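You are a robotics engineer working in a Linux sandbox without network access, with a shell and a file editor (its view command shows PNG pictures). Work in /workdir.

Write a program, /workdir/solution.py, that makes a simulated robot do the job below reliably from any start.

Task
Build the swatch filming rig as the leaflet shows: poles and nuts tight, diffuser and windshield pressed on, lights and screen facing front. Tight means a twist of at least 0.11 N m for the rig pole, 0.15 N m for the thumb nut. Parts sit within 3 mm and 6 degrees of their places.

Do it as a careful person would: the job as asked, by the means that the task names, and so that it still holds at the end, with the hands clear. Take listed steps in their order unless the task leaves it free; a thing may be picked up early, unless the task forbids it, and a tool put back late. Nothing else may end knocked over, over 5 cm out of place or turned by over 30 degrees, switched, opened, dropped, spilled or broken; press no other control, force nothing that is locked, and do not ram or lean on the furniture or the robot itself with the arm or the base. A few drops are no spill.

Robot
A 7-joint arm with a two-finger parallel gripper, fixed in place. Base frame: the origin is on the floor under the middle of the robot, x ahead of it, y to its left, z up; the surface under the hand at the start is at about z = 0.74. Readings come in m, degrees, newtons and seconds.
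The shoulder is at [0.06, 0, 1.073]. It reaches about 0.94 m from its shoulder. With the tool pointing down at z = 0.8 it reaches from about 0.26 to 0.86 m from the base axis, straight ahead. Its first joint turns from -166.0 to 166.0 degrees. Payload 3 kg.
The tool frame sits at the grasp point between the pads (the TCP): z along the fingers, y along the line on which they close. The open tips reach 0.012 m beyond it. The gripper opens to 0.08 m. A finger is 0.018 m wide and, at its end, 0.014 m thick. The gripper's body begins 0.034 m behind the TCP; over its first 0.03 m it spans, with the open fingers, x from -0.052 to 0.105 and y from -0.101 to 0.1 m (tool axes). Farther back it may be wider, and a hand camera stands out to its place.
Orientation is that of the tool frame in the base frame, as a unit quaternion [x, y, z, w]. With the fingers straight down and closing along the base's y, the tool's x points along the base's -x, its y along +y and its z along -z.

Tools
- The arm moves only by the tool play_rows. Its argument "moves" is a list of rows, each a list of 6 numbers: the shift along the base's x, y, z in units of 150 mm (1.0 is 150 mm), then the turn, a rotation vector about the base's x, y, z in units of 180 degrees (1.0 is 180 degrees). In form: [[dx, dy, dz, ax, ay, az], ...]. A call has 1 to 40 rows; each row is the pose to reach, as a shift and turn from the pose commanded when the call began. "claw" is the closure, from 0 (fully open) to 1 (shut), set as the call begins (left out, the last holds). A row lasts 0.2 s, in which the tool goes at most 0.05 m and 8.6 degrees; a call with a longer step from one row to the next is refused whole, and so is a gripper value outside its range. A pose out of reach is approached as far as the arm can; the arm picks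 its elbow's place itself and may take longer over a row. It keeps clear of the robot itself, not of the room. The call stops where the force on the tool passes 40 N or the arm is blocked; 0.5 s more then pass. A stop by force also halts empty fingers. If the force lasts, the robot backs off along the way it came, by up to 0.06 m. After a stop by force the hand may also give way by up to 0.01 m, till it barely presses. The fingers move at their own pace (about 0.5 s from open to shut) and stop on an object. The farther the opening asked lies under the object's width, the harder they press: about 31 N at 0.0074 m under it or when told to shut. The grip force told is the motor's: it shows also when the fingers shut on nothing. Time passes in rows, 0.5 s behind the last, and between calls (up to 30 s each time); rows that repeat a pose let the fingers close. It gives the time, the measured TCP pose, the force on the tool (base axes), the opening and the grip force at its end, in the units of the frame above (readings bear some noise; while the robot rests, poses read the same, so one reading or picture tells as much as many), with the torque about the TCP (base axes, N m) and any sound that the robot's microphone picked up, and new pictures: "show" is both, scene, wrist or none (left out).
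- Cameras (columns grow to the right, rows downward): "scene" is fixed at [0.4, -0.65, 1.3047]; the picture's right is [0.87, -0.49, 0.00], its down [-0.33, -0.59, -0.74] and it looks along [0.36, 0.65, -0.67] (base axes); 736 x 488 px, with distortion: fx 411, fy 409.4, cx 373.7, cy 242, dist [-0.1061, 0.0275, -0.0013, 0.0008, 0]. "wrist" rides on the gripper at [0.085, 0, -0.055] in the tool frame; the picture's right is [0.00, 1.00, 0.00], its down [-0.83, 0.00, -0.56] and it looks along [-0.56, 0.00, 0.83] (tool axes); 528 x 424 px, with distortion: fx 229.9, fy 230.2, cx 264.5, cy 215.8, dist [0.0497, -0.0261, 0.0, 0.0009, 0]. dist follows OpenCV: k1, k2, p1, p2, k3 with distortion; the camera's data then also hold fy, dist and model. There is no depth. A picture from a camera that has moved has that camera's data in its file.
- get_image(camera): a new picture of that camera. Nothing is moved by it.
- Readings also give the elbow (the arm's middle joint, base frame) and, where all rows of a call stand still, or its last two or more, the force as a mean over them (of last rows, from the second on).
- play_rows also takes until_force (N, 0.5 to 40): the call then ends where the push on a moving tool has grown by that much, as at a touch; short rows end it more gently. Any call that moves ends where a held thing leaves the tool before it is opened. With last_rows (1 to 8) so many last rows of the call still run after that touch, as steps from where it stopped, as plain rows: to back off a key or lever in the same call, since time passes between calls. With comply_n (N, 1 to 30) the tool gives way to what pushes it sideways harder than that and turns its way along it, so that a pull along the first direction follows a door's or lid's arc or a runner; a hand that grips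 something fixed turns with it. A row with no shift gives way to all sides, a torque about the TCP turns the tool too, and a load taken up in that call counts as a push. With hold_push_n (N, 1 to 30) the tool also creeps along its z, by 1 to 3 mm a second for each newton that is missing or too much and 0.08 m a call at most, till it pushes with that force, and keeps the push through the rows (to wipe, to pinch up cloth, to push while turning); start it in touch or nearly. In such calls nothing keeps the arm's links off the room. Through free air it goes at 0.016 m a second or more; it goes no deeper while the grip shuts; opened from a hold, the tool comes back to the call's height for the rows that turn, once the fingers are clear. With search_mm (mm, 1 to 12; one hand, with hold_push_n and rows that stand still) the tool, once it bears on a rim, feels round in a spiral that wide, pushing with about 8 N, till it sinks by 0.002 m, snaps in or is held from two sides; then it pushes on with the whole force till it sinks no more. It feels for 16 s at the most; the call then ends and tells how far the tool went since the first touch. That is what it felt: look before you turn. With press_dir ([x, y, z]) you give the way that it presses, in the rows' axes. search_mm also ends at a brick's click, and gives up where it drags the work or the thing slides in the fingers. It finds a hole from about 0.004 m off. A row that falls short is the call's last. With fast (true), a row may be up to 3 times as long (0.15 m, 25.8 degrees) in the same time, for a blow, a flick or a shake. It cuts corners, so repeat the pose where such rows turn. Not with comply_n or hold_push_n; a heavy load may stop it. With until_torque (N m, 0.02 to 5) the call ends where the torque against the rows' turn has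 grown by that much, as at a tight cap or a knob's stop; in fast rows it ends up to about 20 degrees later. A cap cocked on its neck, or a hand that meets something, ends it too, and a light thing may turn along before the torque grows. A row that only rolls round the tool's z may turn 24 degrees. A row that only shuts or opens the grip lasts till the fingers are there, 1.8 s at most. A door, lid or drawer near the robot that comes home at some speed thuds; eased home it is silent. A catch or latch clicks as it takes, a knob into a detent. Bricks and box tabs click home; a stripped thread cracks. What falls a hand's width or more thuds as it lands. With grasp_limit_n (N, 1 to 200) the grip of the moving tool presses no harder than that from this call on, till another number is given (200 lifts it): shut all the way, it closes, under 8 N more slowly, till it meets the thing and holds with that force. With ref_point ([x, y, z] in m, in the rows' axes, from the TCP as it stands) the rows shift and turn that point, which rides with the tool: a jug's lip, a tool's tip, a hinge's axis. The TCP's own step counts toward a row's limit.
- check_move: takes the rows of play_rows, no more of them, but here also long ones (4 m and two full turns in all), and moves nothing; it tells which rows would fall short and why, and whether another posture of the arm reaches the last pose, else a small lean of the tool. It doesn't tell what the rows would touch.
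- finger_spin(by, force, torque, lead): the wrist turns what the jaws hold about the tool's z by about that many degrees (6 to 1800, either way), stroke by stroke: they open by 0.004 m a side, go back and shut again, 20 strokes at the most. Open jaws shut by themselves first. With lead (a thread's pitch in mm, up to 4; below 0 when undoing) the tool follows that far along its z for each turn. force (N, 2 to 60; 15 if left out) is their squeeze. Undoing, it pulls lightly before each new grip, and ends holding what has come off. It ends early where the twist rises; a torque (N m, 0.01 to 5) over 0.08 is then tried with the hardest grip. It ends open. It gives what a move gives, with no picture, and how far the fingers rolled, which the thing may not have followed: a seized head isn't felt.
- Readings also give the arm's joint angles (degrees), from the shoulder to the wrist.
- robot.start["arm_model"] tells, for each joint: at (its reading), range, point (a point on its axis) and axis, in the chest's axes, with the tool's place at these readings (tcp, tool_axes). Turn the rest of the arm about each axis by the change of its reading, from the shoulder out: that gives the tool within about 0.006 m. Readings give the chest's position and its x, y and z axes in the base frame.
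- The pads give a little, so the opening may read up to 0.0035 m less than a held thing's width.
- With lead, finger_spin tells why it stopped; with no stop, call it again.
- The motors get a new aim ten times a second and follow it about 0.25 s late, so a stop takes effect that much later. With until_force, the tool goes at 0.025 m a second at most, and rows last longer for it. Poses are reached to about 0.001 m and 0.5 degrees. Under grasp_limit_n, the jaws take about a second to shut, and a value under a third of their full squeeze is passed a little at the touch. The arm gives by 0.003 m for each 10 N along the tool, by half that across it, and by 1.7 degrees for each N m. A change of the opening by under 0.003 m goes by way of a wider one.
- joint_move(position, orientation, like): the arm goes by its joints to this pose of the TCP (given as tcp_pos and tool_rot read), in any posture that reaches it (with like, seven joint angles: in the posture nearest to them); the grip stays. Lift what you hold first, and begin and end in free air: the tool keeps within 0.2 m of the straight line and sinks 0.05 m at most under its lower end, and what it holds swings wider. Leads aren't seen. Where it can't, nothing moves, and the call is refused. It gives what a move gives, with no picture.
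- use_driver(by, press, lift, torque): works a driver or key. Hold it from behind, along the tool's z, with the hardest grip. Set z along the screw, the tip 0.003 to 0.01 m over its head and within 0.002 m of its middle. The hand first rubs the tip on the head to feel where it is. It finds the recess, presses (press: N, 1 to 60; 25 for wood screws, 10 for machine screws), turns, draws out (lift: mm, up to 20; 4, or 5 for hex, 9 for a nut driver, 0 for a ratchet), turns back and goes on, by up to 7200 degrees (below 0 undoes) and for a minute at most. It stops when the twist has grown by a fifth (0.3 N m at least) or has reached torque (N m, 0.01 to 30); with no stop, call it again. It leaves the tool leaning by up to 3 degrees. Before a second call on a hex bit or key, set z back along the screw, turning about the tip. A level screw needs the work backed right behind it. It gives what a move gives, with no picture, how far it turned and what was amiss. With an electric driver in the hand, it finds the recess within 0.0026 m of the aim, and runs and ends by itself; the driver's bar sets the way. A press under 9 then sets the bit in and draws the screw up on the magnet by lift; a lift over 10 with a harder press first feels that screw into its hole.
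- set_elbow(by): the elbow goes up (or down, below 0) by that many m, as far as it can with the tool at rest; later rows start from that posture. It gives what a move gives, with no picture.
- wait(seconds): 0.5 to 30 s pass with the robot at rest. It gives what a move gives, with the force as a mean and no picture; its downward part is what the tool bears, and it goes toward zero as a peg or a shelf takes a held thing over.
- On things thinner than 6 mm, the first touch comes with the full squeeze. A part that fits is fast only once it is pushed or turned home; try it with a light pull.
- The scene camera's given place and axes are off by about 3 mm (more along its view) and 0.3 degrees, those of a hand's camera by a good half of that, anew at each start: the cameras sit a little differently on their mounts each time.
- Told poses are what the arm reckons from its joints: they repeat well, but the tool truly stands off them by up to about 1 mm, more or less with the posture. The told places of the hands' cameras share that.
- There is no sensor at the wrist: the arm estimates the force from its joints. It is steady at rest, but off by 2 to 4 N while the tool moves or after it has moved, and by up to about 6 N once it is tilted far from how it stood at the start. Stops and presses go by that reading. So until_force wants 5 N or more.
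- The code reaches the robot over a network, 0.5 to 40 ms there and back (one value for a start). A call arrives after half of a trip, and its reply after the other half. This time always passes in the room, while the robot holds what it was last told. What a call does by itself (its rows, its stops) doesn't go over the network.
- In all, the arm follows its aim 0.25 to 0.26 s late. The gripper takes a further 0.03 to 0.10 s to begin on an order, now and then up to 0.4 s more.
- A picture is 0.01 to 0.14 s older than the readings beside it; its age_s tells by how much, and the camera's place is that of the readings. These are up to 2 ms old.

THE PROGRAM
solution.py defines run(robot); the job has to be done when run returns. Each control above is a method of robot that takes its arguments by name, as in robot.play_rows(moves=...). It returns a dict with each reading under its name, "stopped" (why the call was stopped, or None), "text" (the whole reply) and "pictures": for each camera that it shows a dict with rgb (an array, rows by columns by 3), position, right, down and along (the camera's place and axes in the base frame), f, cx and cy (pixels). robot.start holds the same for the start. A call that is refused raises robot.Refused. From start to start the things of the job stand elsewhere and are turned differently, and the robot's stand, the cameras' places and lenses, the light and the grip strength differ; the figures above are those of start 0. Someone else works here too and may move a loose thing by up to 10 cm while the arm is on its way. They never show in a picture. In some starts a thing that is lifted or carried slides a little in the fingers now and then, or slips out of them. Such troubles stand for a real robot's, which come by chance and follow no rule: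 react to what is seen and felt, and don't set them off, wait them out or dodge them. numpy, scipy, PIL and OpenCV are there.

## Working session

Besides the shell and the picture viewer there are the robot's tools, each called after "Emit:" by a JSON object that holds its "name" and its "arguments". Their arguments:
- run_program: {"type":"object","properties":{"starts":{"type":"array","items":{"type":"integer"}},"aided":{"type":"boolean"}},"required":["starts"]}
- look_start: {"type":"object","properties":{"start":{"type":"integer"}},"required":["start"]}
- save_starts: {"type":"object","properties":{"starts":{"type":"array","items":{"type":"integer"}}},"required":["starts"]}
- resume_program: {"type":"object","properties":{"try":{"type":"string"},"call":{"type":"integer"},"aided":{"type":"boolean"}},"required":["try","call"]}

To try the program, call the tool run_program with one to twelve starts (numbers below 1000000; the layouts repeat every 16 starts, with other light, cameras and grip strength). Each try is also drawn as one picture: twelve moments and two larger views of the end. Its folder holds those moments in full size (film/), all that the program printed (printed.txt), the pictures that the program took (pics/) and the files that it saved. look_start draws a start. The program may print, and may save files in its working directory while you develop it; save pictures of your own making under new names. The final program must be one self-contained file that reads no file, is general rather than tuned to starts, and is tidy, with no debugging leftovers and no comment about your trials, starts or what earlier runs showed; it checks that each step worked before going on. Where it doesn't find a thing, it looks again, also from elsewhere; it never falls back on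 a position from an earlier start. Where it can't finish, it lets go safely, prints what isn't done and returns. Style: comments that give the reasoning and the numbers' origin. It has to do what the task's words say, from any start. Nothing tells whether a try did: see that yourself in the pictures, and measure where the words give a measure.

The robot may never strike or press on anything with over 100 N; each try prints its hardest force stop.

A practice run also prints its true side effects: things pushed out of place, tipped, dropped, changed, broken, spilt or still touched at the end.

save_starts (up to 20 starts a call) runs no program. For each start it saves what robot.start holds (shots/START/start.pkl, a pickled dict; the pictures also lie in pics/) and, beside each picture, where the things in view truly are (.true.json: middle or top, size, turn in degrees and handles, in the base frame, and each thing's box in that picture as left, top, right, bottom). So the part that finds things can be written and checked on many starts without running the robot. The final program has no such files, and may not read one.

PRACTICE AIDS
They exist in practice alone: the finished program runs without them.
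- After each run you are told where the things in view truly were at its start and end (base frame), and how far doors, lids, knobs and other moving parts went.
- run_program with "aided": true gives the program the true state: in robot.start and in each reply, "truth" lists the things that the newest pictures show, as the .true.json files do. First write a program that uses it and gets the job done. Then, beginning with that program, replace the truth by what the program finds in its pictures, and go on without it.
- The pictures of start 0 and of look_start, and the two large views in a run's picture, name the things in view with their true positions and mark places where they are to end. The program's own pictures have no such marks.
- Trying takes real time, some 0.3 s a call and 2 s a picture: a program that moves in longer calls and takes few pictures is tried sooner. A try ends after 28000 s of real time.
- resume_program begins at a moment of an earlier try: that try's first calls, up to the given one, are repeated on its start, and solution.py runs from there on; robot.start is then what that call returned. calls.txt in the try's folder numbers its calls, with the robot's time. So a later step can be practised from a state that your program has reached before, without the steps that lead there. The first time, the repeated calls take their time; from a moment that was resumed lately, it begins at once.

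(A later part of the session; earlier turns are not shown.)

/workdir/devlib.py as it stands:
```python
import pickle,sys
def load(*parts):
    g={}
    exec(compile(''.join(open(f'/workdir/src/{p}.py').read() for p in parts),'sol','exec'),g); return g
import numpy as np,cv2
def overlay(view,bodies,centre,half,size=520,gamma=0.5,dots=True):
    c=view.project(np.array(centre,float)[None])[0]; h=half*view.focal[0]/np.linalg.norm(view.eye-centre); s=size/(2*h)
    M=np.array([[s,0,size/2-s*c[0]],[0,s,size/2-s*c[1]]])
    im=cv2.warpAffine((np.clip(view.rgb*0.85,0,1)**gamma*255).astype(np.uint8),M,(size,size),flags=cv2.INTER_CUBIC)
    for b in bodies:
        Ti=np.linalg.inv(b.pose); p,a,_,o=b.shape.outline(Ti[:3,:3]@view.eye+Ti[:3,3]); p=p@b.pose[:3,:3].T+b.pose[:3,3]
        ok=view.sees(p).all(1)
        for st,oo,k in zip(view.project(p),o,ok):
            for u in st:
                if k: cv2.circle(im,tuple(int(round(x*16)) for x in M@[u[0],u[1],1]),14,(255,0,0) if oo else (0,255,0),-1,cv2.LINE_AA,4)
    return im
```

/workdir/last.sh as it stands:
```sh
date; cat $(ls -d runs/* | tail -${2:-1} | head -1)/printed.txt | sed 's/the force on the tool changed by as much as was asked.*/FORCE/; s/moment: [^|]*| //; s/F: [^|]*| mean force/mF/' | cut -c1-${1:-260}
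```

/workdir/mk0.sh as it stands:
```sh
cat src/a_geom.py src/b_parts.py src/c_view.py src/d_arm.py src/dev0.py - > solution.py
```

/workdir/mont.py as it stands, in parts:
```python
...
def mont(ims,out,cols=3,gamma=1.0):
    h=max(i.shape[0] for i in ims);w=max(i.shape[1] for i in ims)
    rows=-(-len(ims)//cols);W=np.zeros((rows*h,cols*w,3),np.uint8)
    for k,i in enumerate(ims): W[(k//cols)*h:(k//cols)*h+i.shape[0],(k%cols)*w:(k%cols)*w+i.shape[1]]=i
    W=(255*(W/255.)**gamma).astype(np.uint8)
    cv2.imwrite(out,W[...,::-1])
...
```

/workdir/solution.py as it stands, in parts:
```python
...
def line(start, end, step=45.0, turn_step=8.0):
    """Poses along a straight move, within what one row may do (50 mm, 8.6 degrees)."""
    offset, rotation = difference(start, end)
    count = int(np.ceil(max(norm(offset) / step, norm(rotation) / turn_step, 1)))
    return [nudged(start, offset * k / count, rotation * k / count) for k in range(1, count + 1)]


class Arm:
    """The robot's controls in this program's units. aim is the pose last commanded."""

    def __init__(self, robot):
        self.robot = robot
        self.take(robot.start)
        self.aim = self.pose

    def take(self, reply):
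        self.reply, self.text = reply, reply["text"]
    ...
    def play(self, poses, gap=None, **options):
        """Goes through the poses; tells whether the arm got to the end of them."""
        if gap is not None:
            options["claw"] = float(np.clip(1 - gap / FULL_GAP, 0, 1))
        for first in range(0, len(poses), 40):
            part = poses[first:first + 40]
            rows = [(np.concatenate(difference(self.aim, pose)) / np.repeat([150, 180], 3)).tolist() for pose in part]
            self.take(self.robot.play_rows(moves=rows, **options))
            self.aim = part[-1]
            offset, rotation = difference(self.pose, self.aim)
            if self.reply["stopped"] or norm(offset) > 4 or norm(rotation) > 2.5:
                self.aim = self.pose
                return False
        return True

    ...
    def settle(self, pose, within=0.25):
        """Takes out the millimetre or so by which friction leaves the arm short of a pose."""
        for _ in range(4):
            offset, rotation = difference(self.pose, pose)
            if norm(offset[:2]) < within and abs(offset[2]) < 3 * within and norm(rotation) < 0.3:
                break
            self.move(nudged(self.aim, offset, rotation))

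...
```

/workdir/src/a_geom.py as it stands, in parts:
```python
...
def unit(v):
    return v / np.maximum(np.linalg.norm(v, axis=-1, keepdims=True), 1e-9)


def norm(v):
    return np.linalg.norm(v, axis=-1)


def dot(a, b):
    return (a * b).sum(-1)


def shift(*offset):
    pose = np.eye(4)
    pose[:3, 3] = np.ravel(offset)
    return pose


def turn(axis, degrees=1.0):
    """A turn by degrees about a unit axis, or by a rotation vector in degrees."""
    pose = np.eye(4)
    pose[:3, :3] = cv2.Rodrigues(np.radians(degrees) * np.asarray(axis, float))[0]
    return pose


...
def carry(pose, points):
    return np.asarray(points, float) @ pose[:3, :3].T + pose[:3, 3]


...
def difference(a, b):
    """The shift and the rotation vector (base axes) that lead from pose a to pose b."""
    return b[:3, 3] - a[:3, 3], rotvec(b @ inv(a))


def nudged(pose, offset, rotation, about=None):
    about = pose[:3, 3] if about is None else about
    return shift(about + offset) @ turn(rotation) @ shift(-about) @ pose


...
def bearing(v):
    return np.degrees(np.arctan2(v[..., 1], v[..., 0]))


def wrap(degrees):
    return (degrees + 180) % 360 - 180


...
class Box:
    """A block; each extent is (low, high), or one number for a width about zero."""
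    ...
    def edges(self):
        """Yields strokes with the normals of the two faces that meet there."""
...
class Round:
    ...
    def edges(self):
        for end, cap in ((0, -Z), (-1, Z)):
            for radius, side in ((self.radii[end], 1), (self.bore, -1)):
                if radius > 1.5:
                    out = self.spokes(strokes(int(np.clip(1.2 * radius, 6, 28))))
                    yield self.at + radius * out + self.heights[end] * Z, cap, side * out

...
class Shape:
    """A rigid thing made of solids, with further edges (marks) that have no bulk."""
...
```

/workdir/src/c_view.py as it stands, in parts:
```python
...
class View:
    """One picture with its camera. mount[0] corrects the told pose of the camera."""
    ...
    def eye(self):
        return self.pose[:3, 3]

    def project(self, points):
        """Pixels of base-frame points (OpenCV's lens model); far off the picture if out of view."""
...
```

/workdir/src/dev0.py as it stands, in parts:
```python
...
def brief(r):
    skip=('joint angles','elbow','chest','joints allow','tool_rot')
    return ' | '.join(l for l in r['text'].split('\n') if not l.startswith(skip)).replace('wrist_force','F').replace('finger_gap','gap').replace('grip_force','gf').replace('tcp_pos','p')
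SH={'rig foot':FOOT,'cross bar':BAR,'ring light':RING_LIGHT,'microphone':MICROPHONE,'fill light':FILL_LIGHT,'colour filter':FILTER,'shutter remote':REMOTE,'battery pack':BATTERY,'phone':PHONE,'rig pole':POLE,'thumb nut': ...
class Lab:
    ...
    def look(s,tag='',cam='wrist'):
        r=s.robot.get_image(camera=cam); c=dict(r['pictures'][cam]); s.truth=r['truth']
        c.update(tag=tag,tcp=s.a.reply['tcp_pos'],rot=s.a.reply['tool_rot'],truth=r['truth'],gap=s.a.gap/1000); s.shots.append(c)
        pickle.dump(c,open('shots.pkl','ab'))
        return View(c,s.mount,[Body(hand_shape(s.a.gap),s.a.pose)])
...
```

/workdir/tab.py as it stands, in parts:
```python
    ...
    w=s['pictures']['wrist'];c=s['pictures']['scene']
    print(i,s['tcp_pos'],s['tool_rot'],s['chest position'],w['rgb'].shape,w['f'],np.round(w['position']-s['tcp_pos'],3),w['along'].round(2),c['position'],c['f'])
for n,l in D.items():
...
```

```bash
cd /workdir && cat > src/d_arm.py <<'E'


# ----------------------------------------------------------------------------- the arm

DOWN = np.diag([-1.0, 1.0, -1.0, 1.0])      # fingers down, the camera looking along +x
FULL_GAP = 80.0


class Kinematics:
    """The arm's geometry, worked out for many postures (rows of seven joint angles) at once."""

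    def __init__(self, start):
        model, chest = start["arm_model"], 1000 * np.array(start["chest position"])
        self.zero, self.limits = np.array(model["at"]), np.array(model["range"]).T
        self.points, self.axes = chest + 1000 * np.array(model["point"]), unit(np.array(model["axis"]))
        self.tool = told_pose(start)
        self.shoulder = self.points[0]

    def forward(self, postures):
        """The tool's poses, and each joint's point and axis."""
        link, points, axes = np.tile(np.eye(4), (len(postures), 1, 1)), [], []
        for point, axis, change in zip(self.points, self.axes, np.radians(postures - self.zero).T):
            points.append(link[:, :3, :3] @ point + link[:, :3, 3])
            axes.append(link[:, :3, :3] @ axis)
            twist = np.zeros((4, 4))
            twist[:3, :3], twist[:3, 3] = np.cross(np.eye(3), axis), np.cross(point, axis)
            change = change[:, None, None]
            link = link @ (np.eye(4) + np.sin(change) * twist + (1 - np.cos(change)) * (twist @ twist))
        return link @ self.tool, np.stack(points, 1), np.stack(axes, 1)

    def linearised(self, postures, poses):
        """The Jacobians and what is missing to the poses; 300 mm count as much as a radian."""
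        tool, points, axes = self.forward(postures)
        jacobian = np.concatenate([np.cross(axes, tool[:, None, :3, 3] - points) / 300, axes], 2)
        spin = np.cross(tool[:, :3, :3], poses[:, :3, :3], axis=1).sum(2) / 2
        return jacobian.transpose(0, 2, 1), np.hstack([(poses - tool)[:, :3, 3] / 300, spin])

    def inverse(self, poses, near=None):
        """Postures for the poses, elbow up or else near the given ones, and the ease of each.

        Ease is 1 or more well inside the arm's range, and 0 at a joint's end or at full stretch.
        """
        poses = np.reshape(poses, (-1, 4, 4))
        postures = np.zeros((len(poses), 7)) + ([0, 25, 0, 85, 0, 60, 0] if near is None else near)
        if near is None:
            postures[:, 0] = bearing(poses[:, :3, 3] - 200 * poses[:, :3, 2] - self.shoulder)
        tool = self.forward(postures)[0]
        postures[:, 6] += bearing((tool.transpose(0, 2, 1) @ poses)[:, :2, 0])
        # The third joint swings the elbow sideways; it is spared when a posture is chosen afresh.
        give = np.array([1, 1, 0.05 if near is None else 1, 1, 1, 1, 1])[:, None]
        busy = np.arange(len(poses))
        for _ in range(30):
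            jacobian, error = self.linearised(postures[busy], poses[busy])
            back = give * jacobian.transpose(0, 2, 1)
            step = np.degrees(back @ np.linalg.solve(jacobian @ back + 2e-3 * np.eye(6), error[..., None]))[..., 0]
            postures[busy] += step / np.maximum(np.abs(step).max(1, keepdims=True) / 20, 1)
            postures[:, :6] = np.clip(postures[:, :6], *self.limits[:, :6])
            postures[:, 3] = np.maximum(postures[:, 3], STRETCHED)
            busy = busy[norm(error) > 2e-4]
            if not len(busy):
                break
        middle = self.limits[:, 6].mean()
        postures[:, 6] = middle + wrap(postures[:, 6] - middle)
        jacobian, error = self.linearised(postures, poses)
        room = np.minimum(postures - self.limits[0], self.limits[1] - postures).min(1)
        ease = np.minimum(room / 20, (postures[:, 3] - STRETCHED) / 30)
        return postures, np.where(norm(error) < 2e-3, ease, -1)

    def balls(self, postures):
        """Centres and radii of balls that hold the forearm and the wrist."""
        _, points, axes = self.forward(postures)
        wrist, forearm, side, tool = points[:, 5], axes[:, 4], axes[:, 5], axes[:, 6]
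        head = points[:, 6] + dot(wrist - points[:, 6], tool)[:, None] * tool
        centres = [head - 30 * tool, head + 20 * tool, wrist, wrist + 75 * side, wrist + 80 * side - 70 * forearm,
                   wrist + 60 * side - 140 * forearm, *[wrist - back * forearm for back in (200, 260, 320, 384)]]
        return np.stack(centres, 1), np.array([55, 52, 58, 58, 45, 45, 62, 62, 65, 70])


STRETCHED = 27.0    # the elbow's reading at which the wrist is farthest from the shoulder


def told_pose(reply):
    pose = shift(1000 * np.array(reply["tcp_pos"]))
    pose[:3, :3] = Rotation.from_quat(reply["tool_rot"]).as_matrix()
    return pose


def line(start, end, step=45.0, turn_step=8.0):
    """Poses along a straight move, within what one row may do (50 mm, 8.6 degrees)."""
    offset, rotation = difference(start, end)
    count = int(np.ceil(max(norm(offset) / step, norm(rotation) / turn_step, 1)))
    return [nudged(start, offset * k / count, rotation * k / count) for k in range(1, count + 1)]


class Arm:
    """The robot's controls in this program's units. aim is the pose last commanded."""

    def __init__(self, robot):
        self.robot = robot
        self.take(robot.start)
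        self.aim = self.pose

    def take(self, reply):
        self.reply, self.text = reply, reply["text"]
        self.pose = told_pose(reply)
        self.gap = 1000 * reply["finger_gap"]
        self.force = np.array(reply.get("mean force", reply["wrist_force"]))
        self.joints = np.array(reply["joint angles"])

    def arrived(self, pose):
        offset, rotation = difference(self.pose, pose)
        there = not self.reply["stopped"] and norm(offset) < 4 and norm(rotation) < 2.5
        self.aim = pose if there else self.pose
        return there

    def play(self, poses, gap=None, **options):
        """Goes through the poses; tells whether the arm got to the end of them."""
        if gap is not None:
            options["claw"] = float(np.clip(1 - gap / FULL_GAP, 0, 1))
        for first in range(0, len(poses), 40):
            part = poses[first:first + 40]
            rows = [(np.concatenate(difference(self.aim, pose)) / np.repeat([150, 180], 3)).tolist() for pose in part]
            self.take(self.robot.play_rows(moves=rows, **options))
            if not self.arrived(part[-1]):
                return False
        return True

    def swing(self, pose, posture):
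        """Goes to a pose by the joints, ending in the given posture."""
        self.take(self.robot.joint_move(
            position=(pose[:3, 3] / 1000).tolist(), like=posture.tolist(),
            orientation=Rotation.from_matrix(pose[:3, :3]).as_quat().tolist()))
        return self.arrived(pose)

    def move(self, pose, step=45.0, **options):
        return self.play(line(self.aim, pose, step), **options)

    def move_by(self, offset, step=45.0, **options):
        return self.move(shift(offset) @ self.aim, step, **options)

    def stay(self, rows=1, **options):
        return self.play([self.aim] * rows, **options)

    def settle(self, pose, within=0.25):
        """Takes out the millimetre or so by which friction leaves the arm short of a pose."""
        for _ in range(4):
            offset, rotation = difference(self.pose, pose)
            if norm(offset[:2]) < within and abs(offset[2]) < 3 * within and norm(rotation) < 0.3:
                break
            self.move(nudged(self.aim, offset, rotation))
E
cat > t5.py <<'E'
from devlib import *; from mont import *; import time
globals().update(load('a_geom','b_parts','c_view','d_arm'))
np.set_printoptions(precision=2,suppress=True,linewidth=200)
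S=[pickle.load(open(f'shots/{i}/start.pkl','rb')) for i in range(16)]
K=Kinematics(S[0])
for s in S[:4]:
    T=K.forward(np.array([s['joint angles']]))[0][0]; print(*difference(T,told_pose(s)))
q=np.zeros((40,7)); q[:,3]=np.arange(10,50); p=K.forward(q)[1]; d=norm(p[:,5]-p[:,0]); print(q[d.argmax(),3],d.max())
P=[shift(r,0,760)@turn(Y,-t)@DOWN for r in(400,600,800,840,855,900,950) for t in(-45,0,30,45,70)]
t=time.time(); q,e=K.inverse(P*50); print(time.time()-t)
for a,b,c in list(zip(P,q,e)): print(a[0,3],a[:3,2],b.round(),c.round(2))
ims=[]
for i in(1,3,5,7,9,12):
    s=S[i]; v=View(s['pictures']['scene'],np.eye(4)); im=s['pictures']['scene']['rgb'].copy()
    c,r=K.balls(np.array([s['joint angles']]))
    for cc,rr in zip(c[0],r):
        d=unit(cc-v.eye); a=unit(np.cross(d,Z)); b=np.cross(d,a); th=np.linspace(0,6.28,60)[:,None]
        for u in v.project(cc+rr*(a*np.cos(th)+b*np.sin(th))): cv2.circle(im,(int(u[0]),int(u[1])),1,(255,0,0),-1)
    H=Shape(Box(34,204,(-50,-34)),Box(56,208,(-100,-50)),Box((-52,-28),44,(-86,-44)),Box((72,110),30,(-85,-46)),Box((20,85),20,(-100,-70)),Box((-88,45),90,(-160,-100)))
    for u in v.project(carry(told_pose(s),H.edges[0].reshape(-1,3))): cv2.circle(im,(int(u[0]),int(u[1])),1,(0,255,0),-1)
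    ims.append(im)
mont(ims,'pics/a.png',2)
E
python3 t5.py
```

```text
[ 0.11 -0.32  0.47] [-0.01 -0.09 -0.07]
[-0.47  0.45  0.14] [0.04 0.02 0.07]
[-0.5  -0.21 -0.14] [0.03 0.14 0.02]
[-0.61 -0.33 -0.1 ] [ 0.02 -0.   -0.06]
27.0 719.4313457462448
0.1897270679473877
400.0 [-0.71  0.   -0.71] [ -0.  29.  -0. 133.   0.  63.  -0.] 2.07
400.0 [ 0.  0. -1.] [ -0.  17.   0. 163.   0.  -0.  -0.] 0.53
400.0 [ 0.5   0.   -0.87] [ -0.  33.   0. 172.  -0. -33.  -0.] -1.0
400.0 [ 0.71  0.   -0.71] [ -0.  39.   0. 174.  -0. -33.  -0.] -1.0
400.0 [ 0.94  0.   -0.34] [ -0.  44.   0. 174.  -0. -33.  -0.] -1.0
600.0 [-0.71  0.   -0.71] [-0. 53. -0. 84.  0. 88. -0.] 1.9
600.0 [ 0.  0. -1.] [ -0.  32.   0. 127.   0.  21.  -0.] 2.35
600.0 [ 0.5   0.   -0.87] [ -0.  37.   0. 140.  -0. -27.  -0.] 0.3
600.0 [ 0.71  0.   -0.71] [ -0.  44.   0. 141.  -0. -33.  -0.] -1.0
600.0 [ 0.94  0.   -0.34] [ -0.  50.   0. 148.  -0. -33.  -0.] -1.0
800.0 [-0.71  0.   -0.71] [ -0.  90.   0.  27.  -0. 116.   0.] -1.0
800.0 [ 0.  0. -1.] [-0. 59.  0. 74.  0. 47. -0.] 1.56
800.0 [ 0.5   0.   -0.87] [-0. 54.  0. 98.  0. -1. -0.] 1.58
800.0 [ 0.71  0.   -0.71] [ -0.  58.   0. 100.  -0. -23.  -0.] 0.49
800.0 [ 0.94  0.   -0.34] [ -0.  70.   0.  96.  -0. -33.  -0.] -1.0
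840.0 [-0.71  0.   -0.71] [ -0.  91.   0.  27.  -0. 117.  -0.] -1.0
840.0 [ 0.  0. -1.] [-0. 69.  0. 54.  0. 57. -0.] 0.89
840.0 [ 0.5   0.   -0.87] [-0. 59.  0. 86.  0.  5. -0.] 1.89
840.0 [ 0.71  0.   -0.71] [ -0.  63.   0.  89.   0. -17.  -0.] 0.8
840.0 [ 0.94  0.   -0.34] [ -0.  75.   0.  83.  -0. -33.  -0.] -1.0
855.0 [-0.71  0.   -0.71] [ -0.  92.   0.  27.  -0. 117.  -0.] -1.0
855.0 [ 0.  0. -1.] [-0. 77.  0. 40.  0. 63. -0.] 0.43
855.0 [ 0.5   0.   -0.87] [-0. 62.  0. 81.  0.  7. -0.] 1.81
855.0 [ 0.71  0.   -0.71] [ -0.  65.   0.  85.   0. -15.  -0.] 0.92
855.0 [ 0.94  0.   -0.34] [ -0.  78.   0.  77.  -0. -33.  -0.] -1.0
900.0 [-0.71  0.   -0.71] [ -0.  93.   0.  27.  -0. 119.  -0.] -1.0
900.0 [ 0.  0. -1.] [-0. 87.  0. 27. -0. 69. -0.] -1.0
900.0 [ 0.5   0.   -0.87] [-0. 70.  0. 63.  0. 16. -0.] 1.21
900.0 [ 0.71  0.   -0.71] [-0. 72.  0. 69.  0. -6. -0.] 1.34
900.0 [ 0.94  0.   -0.34] [ -0.  87.   0.  56.  -0. -33.   0.] -1.0
950.0 [-0.71  0.   -0.71] [ -0.  95.   0.  27.  -0. 122.  -0.] -1.0
950.0 [ 0.  0. -1.] [-0. 91.  0. 27. -0. 70. -0.] -1.0
950.0 [ 0.5   0.   -0.87] [-0. 91.  0. 27. -0. 34. -0.] -1.0
950.0 [ 0.71  0.   -0.71] [-0. 91.  0. 32.  0. 12. -0.] 0.17
950.0 [ 0.94  0.   -0.34] [ -0.  99.   0.  27.  -0. -16.  -0.] -1.0
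```

View /workdir/pics/a.png

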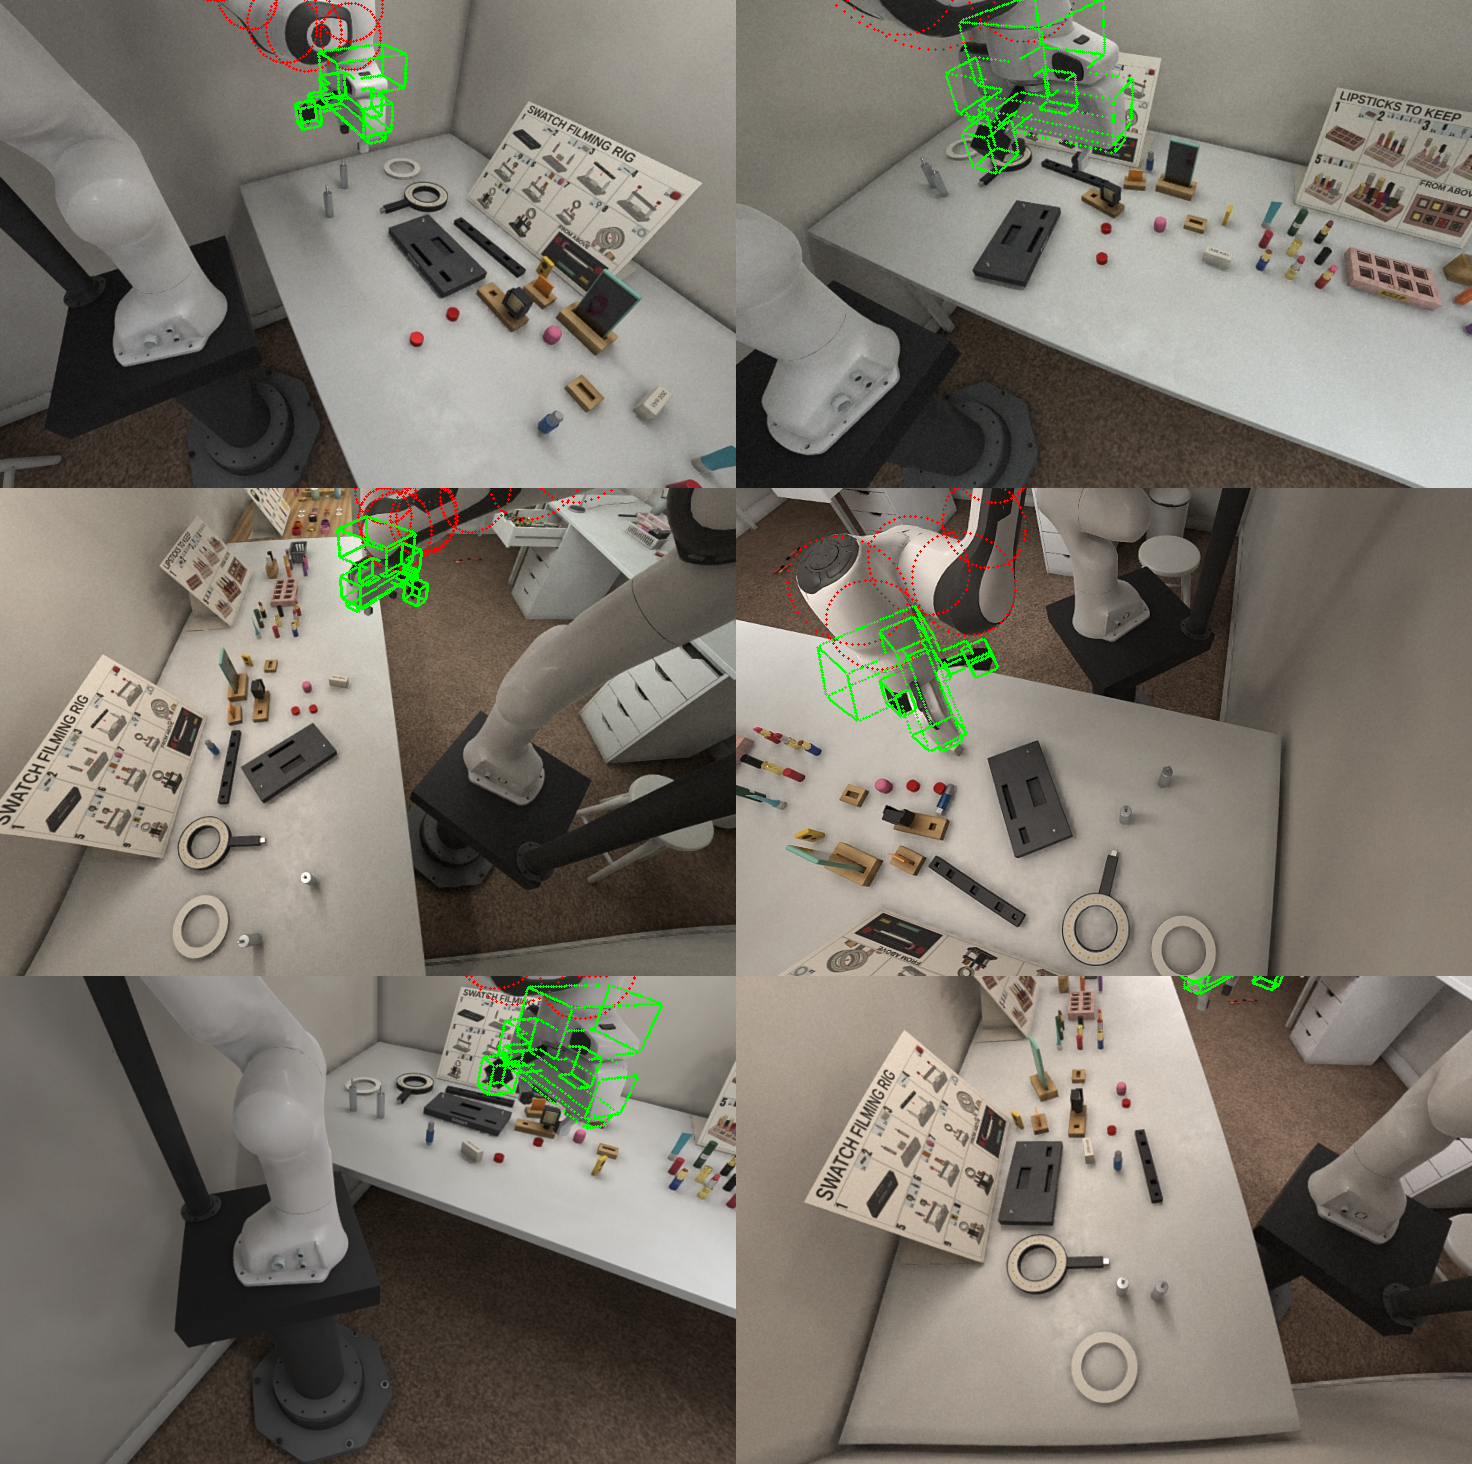

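```bash
cd /workdir && df -h . | tail -1 && sh mk0.sh <<'E'
def run(robot):
    L=Lab(robot); a=L.a; K=Kinematics(robot.start); known=[]
    def note():
        for t in L.truth:
            if t['name'] in SH and not any(u['name']==t['name'] and norm(np.subtract(u['centre'],t['centre']))<0.02 for u in known): known.append(t)
    def go(T,tag):
        q,e=K.inverse(T)
        if e[0]<0.05: print('no',tag,q.round(),e); return
        t=a.reply['t']; t0=time.time(); dq=np.abs(q[0]-a.joints).max()
        try: ok=a.swing(T,q[0])
        except robot.Refused as x: print('refused',tag,x); return
        print(tag,ok,'dq %.0f dt %.1f real %.1f'%(dq,a.reply['t']-t,time.time()-t0),(a.joints-q[0]).round(1),*difference(a.pose,T),a.reply['stopped'])
        L.look(tag); note()
    note(); L.look('scene','scene'); note(); L.look('start')
    p=a.pose[:3,3].copy(); p[2]=1100; b=bearing(p)
    for y in(-70,0,70): go(shift(p)@turn(Z,b+y)@DOWN,'around')
    print(a.text)
    f=1000*np.array([t for t in known if t['name']=='rig foot'][-1]['centre']); b=bearing(f)
    for y in(180,90,0,-90): go(shift(*f[:2],1080)@turn(Z,b+y)@DOWN,'high')
    for y in(-90,0,90,180): go(shift(*f[:2],880)@turn(Z,b+y)@DOWN,'low')
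    go(shift(*f[:2],1000)@turn(Z,b+90)@DOWN,'mid')
    for t in sorted(known,key=lambda t:bearing(np.array(t['centre']))):
        c=1000*np.array(t['centre'])[:2]; d=unit(c-0.3*f[:2])
        go(shift(*(c-130*d),980)@turn(Z,bearing(d))@DOWN,'visit '+t['name'])
    print(' '*2500)
E
```

```text
/dev/vda        252G  1.8G   80G   3% /
```

Emit:
{"name": "run_program", "arguments": {"starts": [16,18], "aided": true}}

```text
start 16: the program ran to its end; ended at 64 s after 56 calls; force stops 0; side effects: none; picture: runs/010_start16/film.png
truly, at the start (base frame, m): rig foot middle [0.484, 0.002, 0.756], turned 160.0 degrees; cross bar middle [0.73, -0.024, 0.748], turned -115.0 degrees; ring light middle [0.629, 0.201, 0.749], turned -91.0 degrees; microphone middle [0.482, -0.273, 0.774], turned 20.0 degrees; fill light middle [0.616, -0.209, 0.781], turned -90.0 degrees; colour filter middle [0.686, -0.213, 0.769], turned -71.0 degrees; shutter remote middle [0.736, -0.471, 0.765], turned 7.0 degrees; battery pack middle [0.434, -0.335, 0.757], turned 45.0 degrees; phone middle [0.804, -0.288, 0.819], turned -84.0 degrees; rig pole middle [0.493, 0.243, 0.789], turned -57.0 degrees; rig pole middle [0.618, 0.302, 0.789], turned -93.0 degrees; thumb nut middle [0.489, -0.171, 0.747], turned -83.0 degrees; thumb nut middle [0.437, -0.156, 0.747], turned -66.0 degrees; diffuser ring middle [0.801, 0.383, 0.745], turned -57.0 degrees; foam windshield middle [0.638, -0.315, 0.757], turned -106.0 degrees
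truly, at the end (base frame, m): rig foot middle [0.484, 0.002, 0.756], turned 160.0 degrees; cross bar middle [0.73, -0.024, 0.748], turned -115.0 degrees; ring light middle [0.629, 0.201, 0.749], turned -91.0 degrees; microphone middle [0.482, -0.273, 0.774], turned 20.0 degrees; fill light middle [0.616, -0.209, 0.781], turned -90.0 degrees; colour filter middle [0.686, -0.213, 0.769], turned -71.0 degrees; shutter remote middle [0.736, -0.471, 0.765], turned 7.0 degrees; battery pack middle [0.434, -0.335, 0.757], turned 45.0 degrees; phone middle [0.804, -0.288, 0.819], turned -84.0 degrees; rig pole middle [0.493, 0.243, 0.789], turned -57.0 degrees; rig pole middle [0.618, 0.302, 0.789], turned -93.0 degrees; thumb nut middle [0.489, -0.171, 0.747], turned -83.0 degrees; thumb nut middle [0.437, -0.156, 0.747], turned -66.0 degrees; diffuser ring middle [0.801, 0.383, 0.745], turned -57.0 degrees; foam windshield middle [0.638, -0.315, 0.757], turned -106.0 degrees

start 18: the program ran to its end; ended at 69 s after 56 calls; force stops 0; side effects: none; picture: runs/010_start18/film.png
truly, at the start (base frame, m): rig foot middle [0.503, 0.347, 0.756], turned 49.0 degrees; cross bar middle [0.65, 0.531, 0.748], turned 113.0 degrees; ring light middle [0.456, 0.649, 0.749], turned -48.0 degrees; microphone middle [0.367, 0.424, 0.774], turned 117.0 degrees; fill light middle [0.695, 0.301, 0.781], turned -46.0 degrees; colour filter middle [0.8, 0.399, 0.769], turned -16.0 degrees; shutter remote middle [0.672, 0.09, 0.765], turned -7.0 degrees; battery pack middle [0.816, 0.096, 0.757], turned -94.0 degrees; phone middle [0.898, 0.339, 0.819], turned -77.0 degrees; rig pole middle [0.332, 0.473, 0.789], turned -6.0 degrees; rig pole middle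 [0.242, 0.617, 0.789], turned -24.0 degrees; thumb nut middle [0.577, 0.25, 0.747], turned -70.0 degrees; thumb nut middle [0.524, 0.215, 0.747], turned -33.0 degrees; diffuser ring middle [0.381, 0.805, 0.745], turned -110.0 degrees; foam windshield middle [0.643, 0.211, 0.757], turned -18.0 degrees
truly, at the end (base frame, m): rig foot middle [0.503, 0.347, 0.756], turned 49.0 degrees; cross bar middle [0.65, 0.531, 0.748], turned 113.0 degrees; ring light middle [0.456, 0.649, 0.749], turned -48.0 degrees; microphone middle [0.367, 0.424, 0.774], turned 117.0 degrees; fill light middle [0.695, 0.301, 0.781], turned -46.0 degrees; colour filter middle [0.8, 0.399, 0.769], turned -16.0 degrees; shutter remote middle [0.672, 0.09, 0.765], turned -7.0 degrees; battery pack middle [0.816, 0.096, 0.757], turned -94.0 degrees; phone middle [0.898, 0.339, 0.819], turned -77.0 degrees; rig pole middle [0.332, 0.473, 0.789], turned -6.0 degrees; rig pole middle [0.242, 0.617, 0.789], turned -24.0 degrees; thumb nut middle [0.577, 0.25, 0.747], turned -70.0 degrees; thumb nut middle [0.524, 0.215, 0.747], turned -33.0 degrees; diffuser ring middle [0.381, 0.805, 0.745], turned -110.0 degrees; foam windshield middle [0.643, 0.211, 0.757], turned -18.0 degrees
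```

```bash
cd /workdir && sh last.sh 200
```

```text
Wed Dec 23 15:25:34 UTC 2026
around True dq 79 dt 2.7 real 0.7 [ 0.1  0.  -0.1  0.1  0.  -0.2  0.1] [-0.4  0.1  0.2] [-0.09  0.08  0.05] None
around True dq 70 dt 2.5 real 0.7 [ 0.1 -0.   0.   0.  -0.1  0.   0.1] [-0.2 -0.5  0.3] [-0.01 -0.11  0.06] None
around True dq 70 dt 2.4 real 0.7 [ 0.9  0.1 -0.9 -0.1 -0.4  0.1  0.2] [0.1 0.5 0.2] [ 0.06 -0.1   0.04] None
t: 7.6
tcp_pos: [0.4814, -0.1079, 1.0998]
tool_rot: [-0.48, 0.877, 0.0, -0.001]
wrist_force: [-1.0, 0.2, 0.8]
moment: [0.03, -0.15, 0.06]
finger_gap: 0.08
grip_force: 0.1
joint angles: [-13.3, -20.7, -0.9, 136.2, -0.5, 64.6, -71.4]
elbow: [0.026, 0.007, 1.3979]
chest position: [0.0001, 0.0, 1.0731]
chest axes: [[1.0, 0.0, 0.0], [0.0, 1.0, 0.0], [0.0, 0.0, 1.0]]
high True dq 105 dt 3.2 real 1.0 [-11.6   0.2  11.7  -0.2  -0.6   0.3   0.5] [ 0.1  0.2 -0.1] [ 0.14 -0.08  0.05] None
high True dq 90 dt 2.9 real 0.8 [-10.9   0.1  10.9  -0.1  -0.2   0.2   0.1] [ 0.2  0.3 -0.2] [-0.01 -0.26  0.04] None
high True dq 90 dt 2.9 real 0.9 [-10.1   0.1  10.1  -0.   -0.4   0.1   0.2] [ 0.   0.2 -0.1] [ 0.03 -0.11  0.05] None
high True dq 90 dt 2.9 real 0.8 [-9.1  0.1  9.3 -0.1 -0.6  0.1  0.6] [ 0.  -0.2 -0.1] [0.05 0.1  0.14] None
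low True dq 27 dt 1.4 real 0.6 [-0.5  0.   0.5 -0.  -0.2  0.1  0.1] [0.  0.1 0.1] [ 0.05 -0.15  0.14] None
low True dq 90 dt 2.9 real 0.9 [-2.3 -0.   2.2 -0.1 -1.1  0.1  0.6] [-0.2 -0.3 -0.2] [ 0.   0.  -0.2] None
low True dq 91 dt 2.8 real 0.9 [-2.6  0.   2.5 -0.1 -1.5  0.2  1. ] [0.1 0.5 0.1] [0.15 0.05 0.04] None
low True dq 91 dt 3.0 real 0.9 [-0.5 -0.   0.5  0.1 -0.3 -0.1  0.2] [ 0.   0.3 -0.1] [-0.18  0.18 -0.09] None
mid True dq 90 dt 2.9 real 0.9 [ 3.3  0.  -3.4 -0.   0.4 -0.  -0.3] [-0.3 -0.4  0. ] [0.11 0.2  0.04] None
visit battery pack True dq 96 dt 3.0 real 0.9 [-0.2  0.   0.2 -0.2 -0.3  0.3  0. ] [-0.19  0.08 -0.5 ] [ 0.23 -0.23 -0.12] None
visit shutter remote True dq 31 dt 1.7 real 0.5 [-1.3 -0.1  1.3  0.1  0.3 -0.1 -0.5] [0.45 0.22 0.1 ] [-0.23  0.   -0.29] None
visit foam windshield True dq 12 dt 1.8 real 0.6 [-6.8 -0.   6.7  0.   0.7  0.1 -0.6] [-0.14  0.4  -0.2 ] [-0.22 -0.14 -0.03] None
visit phone True dq 80 dt 3.0 real 1.0 [-0.8  0.1  1.3 -0.2 -1.1  0.3  0.7] [ 0.29  0.91 -0.3 ] [ 0.17 -0.32  0.32] None
visit thumb nut True dq 100 dt 4.4 real 1.3 [-1.1 -0.1  1.1  0.2  0.4 -0.2 -0.3] [-0.21 -0.14  0.2 ] [0.08 0.24 0.  ] None
visit fill light True dq 36 dt 1.8 real 0.6 [-1.   0.2  1.1 -0.3 -0.3  0.3  0.5] [-0.54 -0.24  0.3 ] [ 0.15 -0.21  0.2 ] None
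visit thumb nut True dq 26 dt 1.5 real 0.5 [-2.  -0.2  2.   0.3  0.4 -0.2 -0.6] [ 0.51  0.69 -0.2 ] [-0.02  0.11 -0.32] None
visit colour filter True dq 61 dt 2.5 real 0.7 [-0.7  0.   0.9 -0.1 -0.7  0.1  0.7] [-0.16 -0.67 -0.3 ] [ 0.14 -0.09  0.31] None
visit rig foot True dq 63 dt 2.6 real 0.9 [-1.5 -0.1  1.5  0.   0.3 -0.  -0. ] [-0.11  0.18 -0.2 ] [0.11 0.03 0.16] None
visit cross bar True dq 49 dt 2.2 real 0.7 [-1.2  0.   1.3  0.1 -0.5 -0.2  0.4] [-0.19  0.2   0.4 ] [-0.11 -0.04  0.15] None
visit microphone True dq 56 dt 2.3 real 0.8 [-1.8 -0.2  1.8  0.3  0.6 -0.5 -0.7] [0.13 0.48 0.6 ] [-0.16  0.3  -0.09] None
visit ring light True dq 48 dt 2.1 real 0.7 [-0.4  0.   0.4 -0.2 -0.4  0.1  0.3] [-0.21 -0.93 -0.4 ] [0.04 0.16 0.09] None
visit rig pole True dq 44 dt 2.1 real 0.7 [-2.4 -0.1  2.4  0.1  0.8 -0.3 -0.5] [-0.19  0.    0.1 ] [-0.12  0.19  0.1 ] None
visit diffuser ring True dq 76 dt 2.9 real 1.1 [-0.2  0.2  0.3 -0.3 -0.2  0.2 -0. ] [-0.55 -0.01  0.4 ] [ 0.16 -0.03 -0.04] None
visit rig pole True dq 58 dt 2.4 real 0.8 [-4.6 -0.   4.6  0.  -0.2 -0.1  0. ] [-0.23  0.1   0.2 ] [ 0.09  0.07 -0.09] None
                                                                                                                                                                                                        
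```

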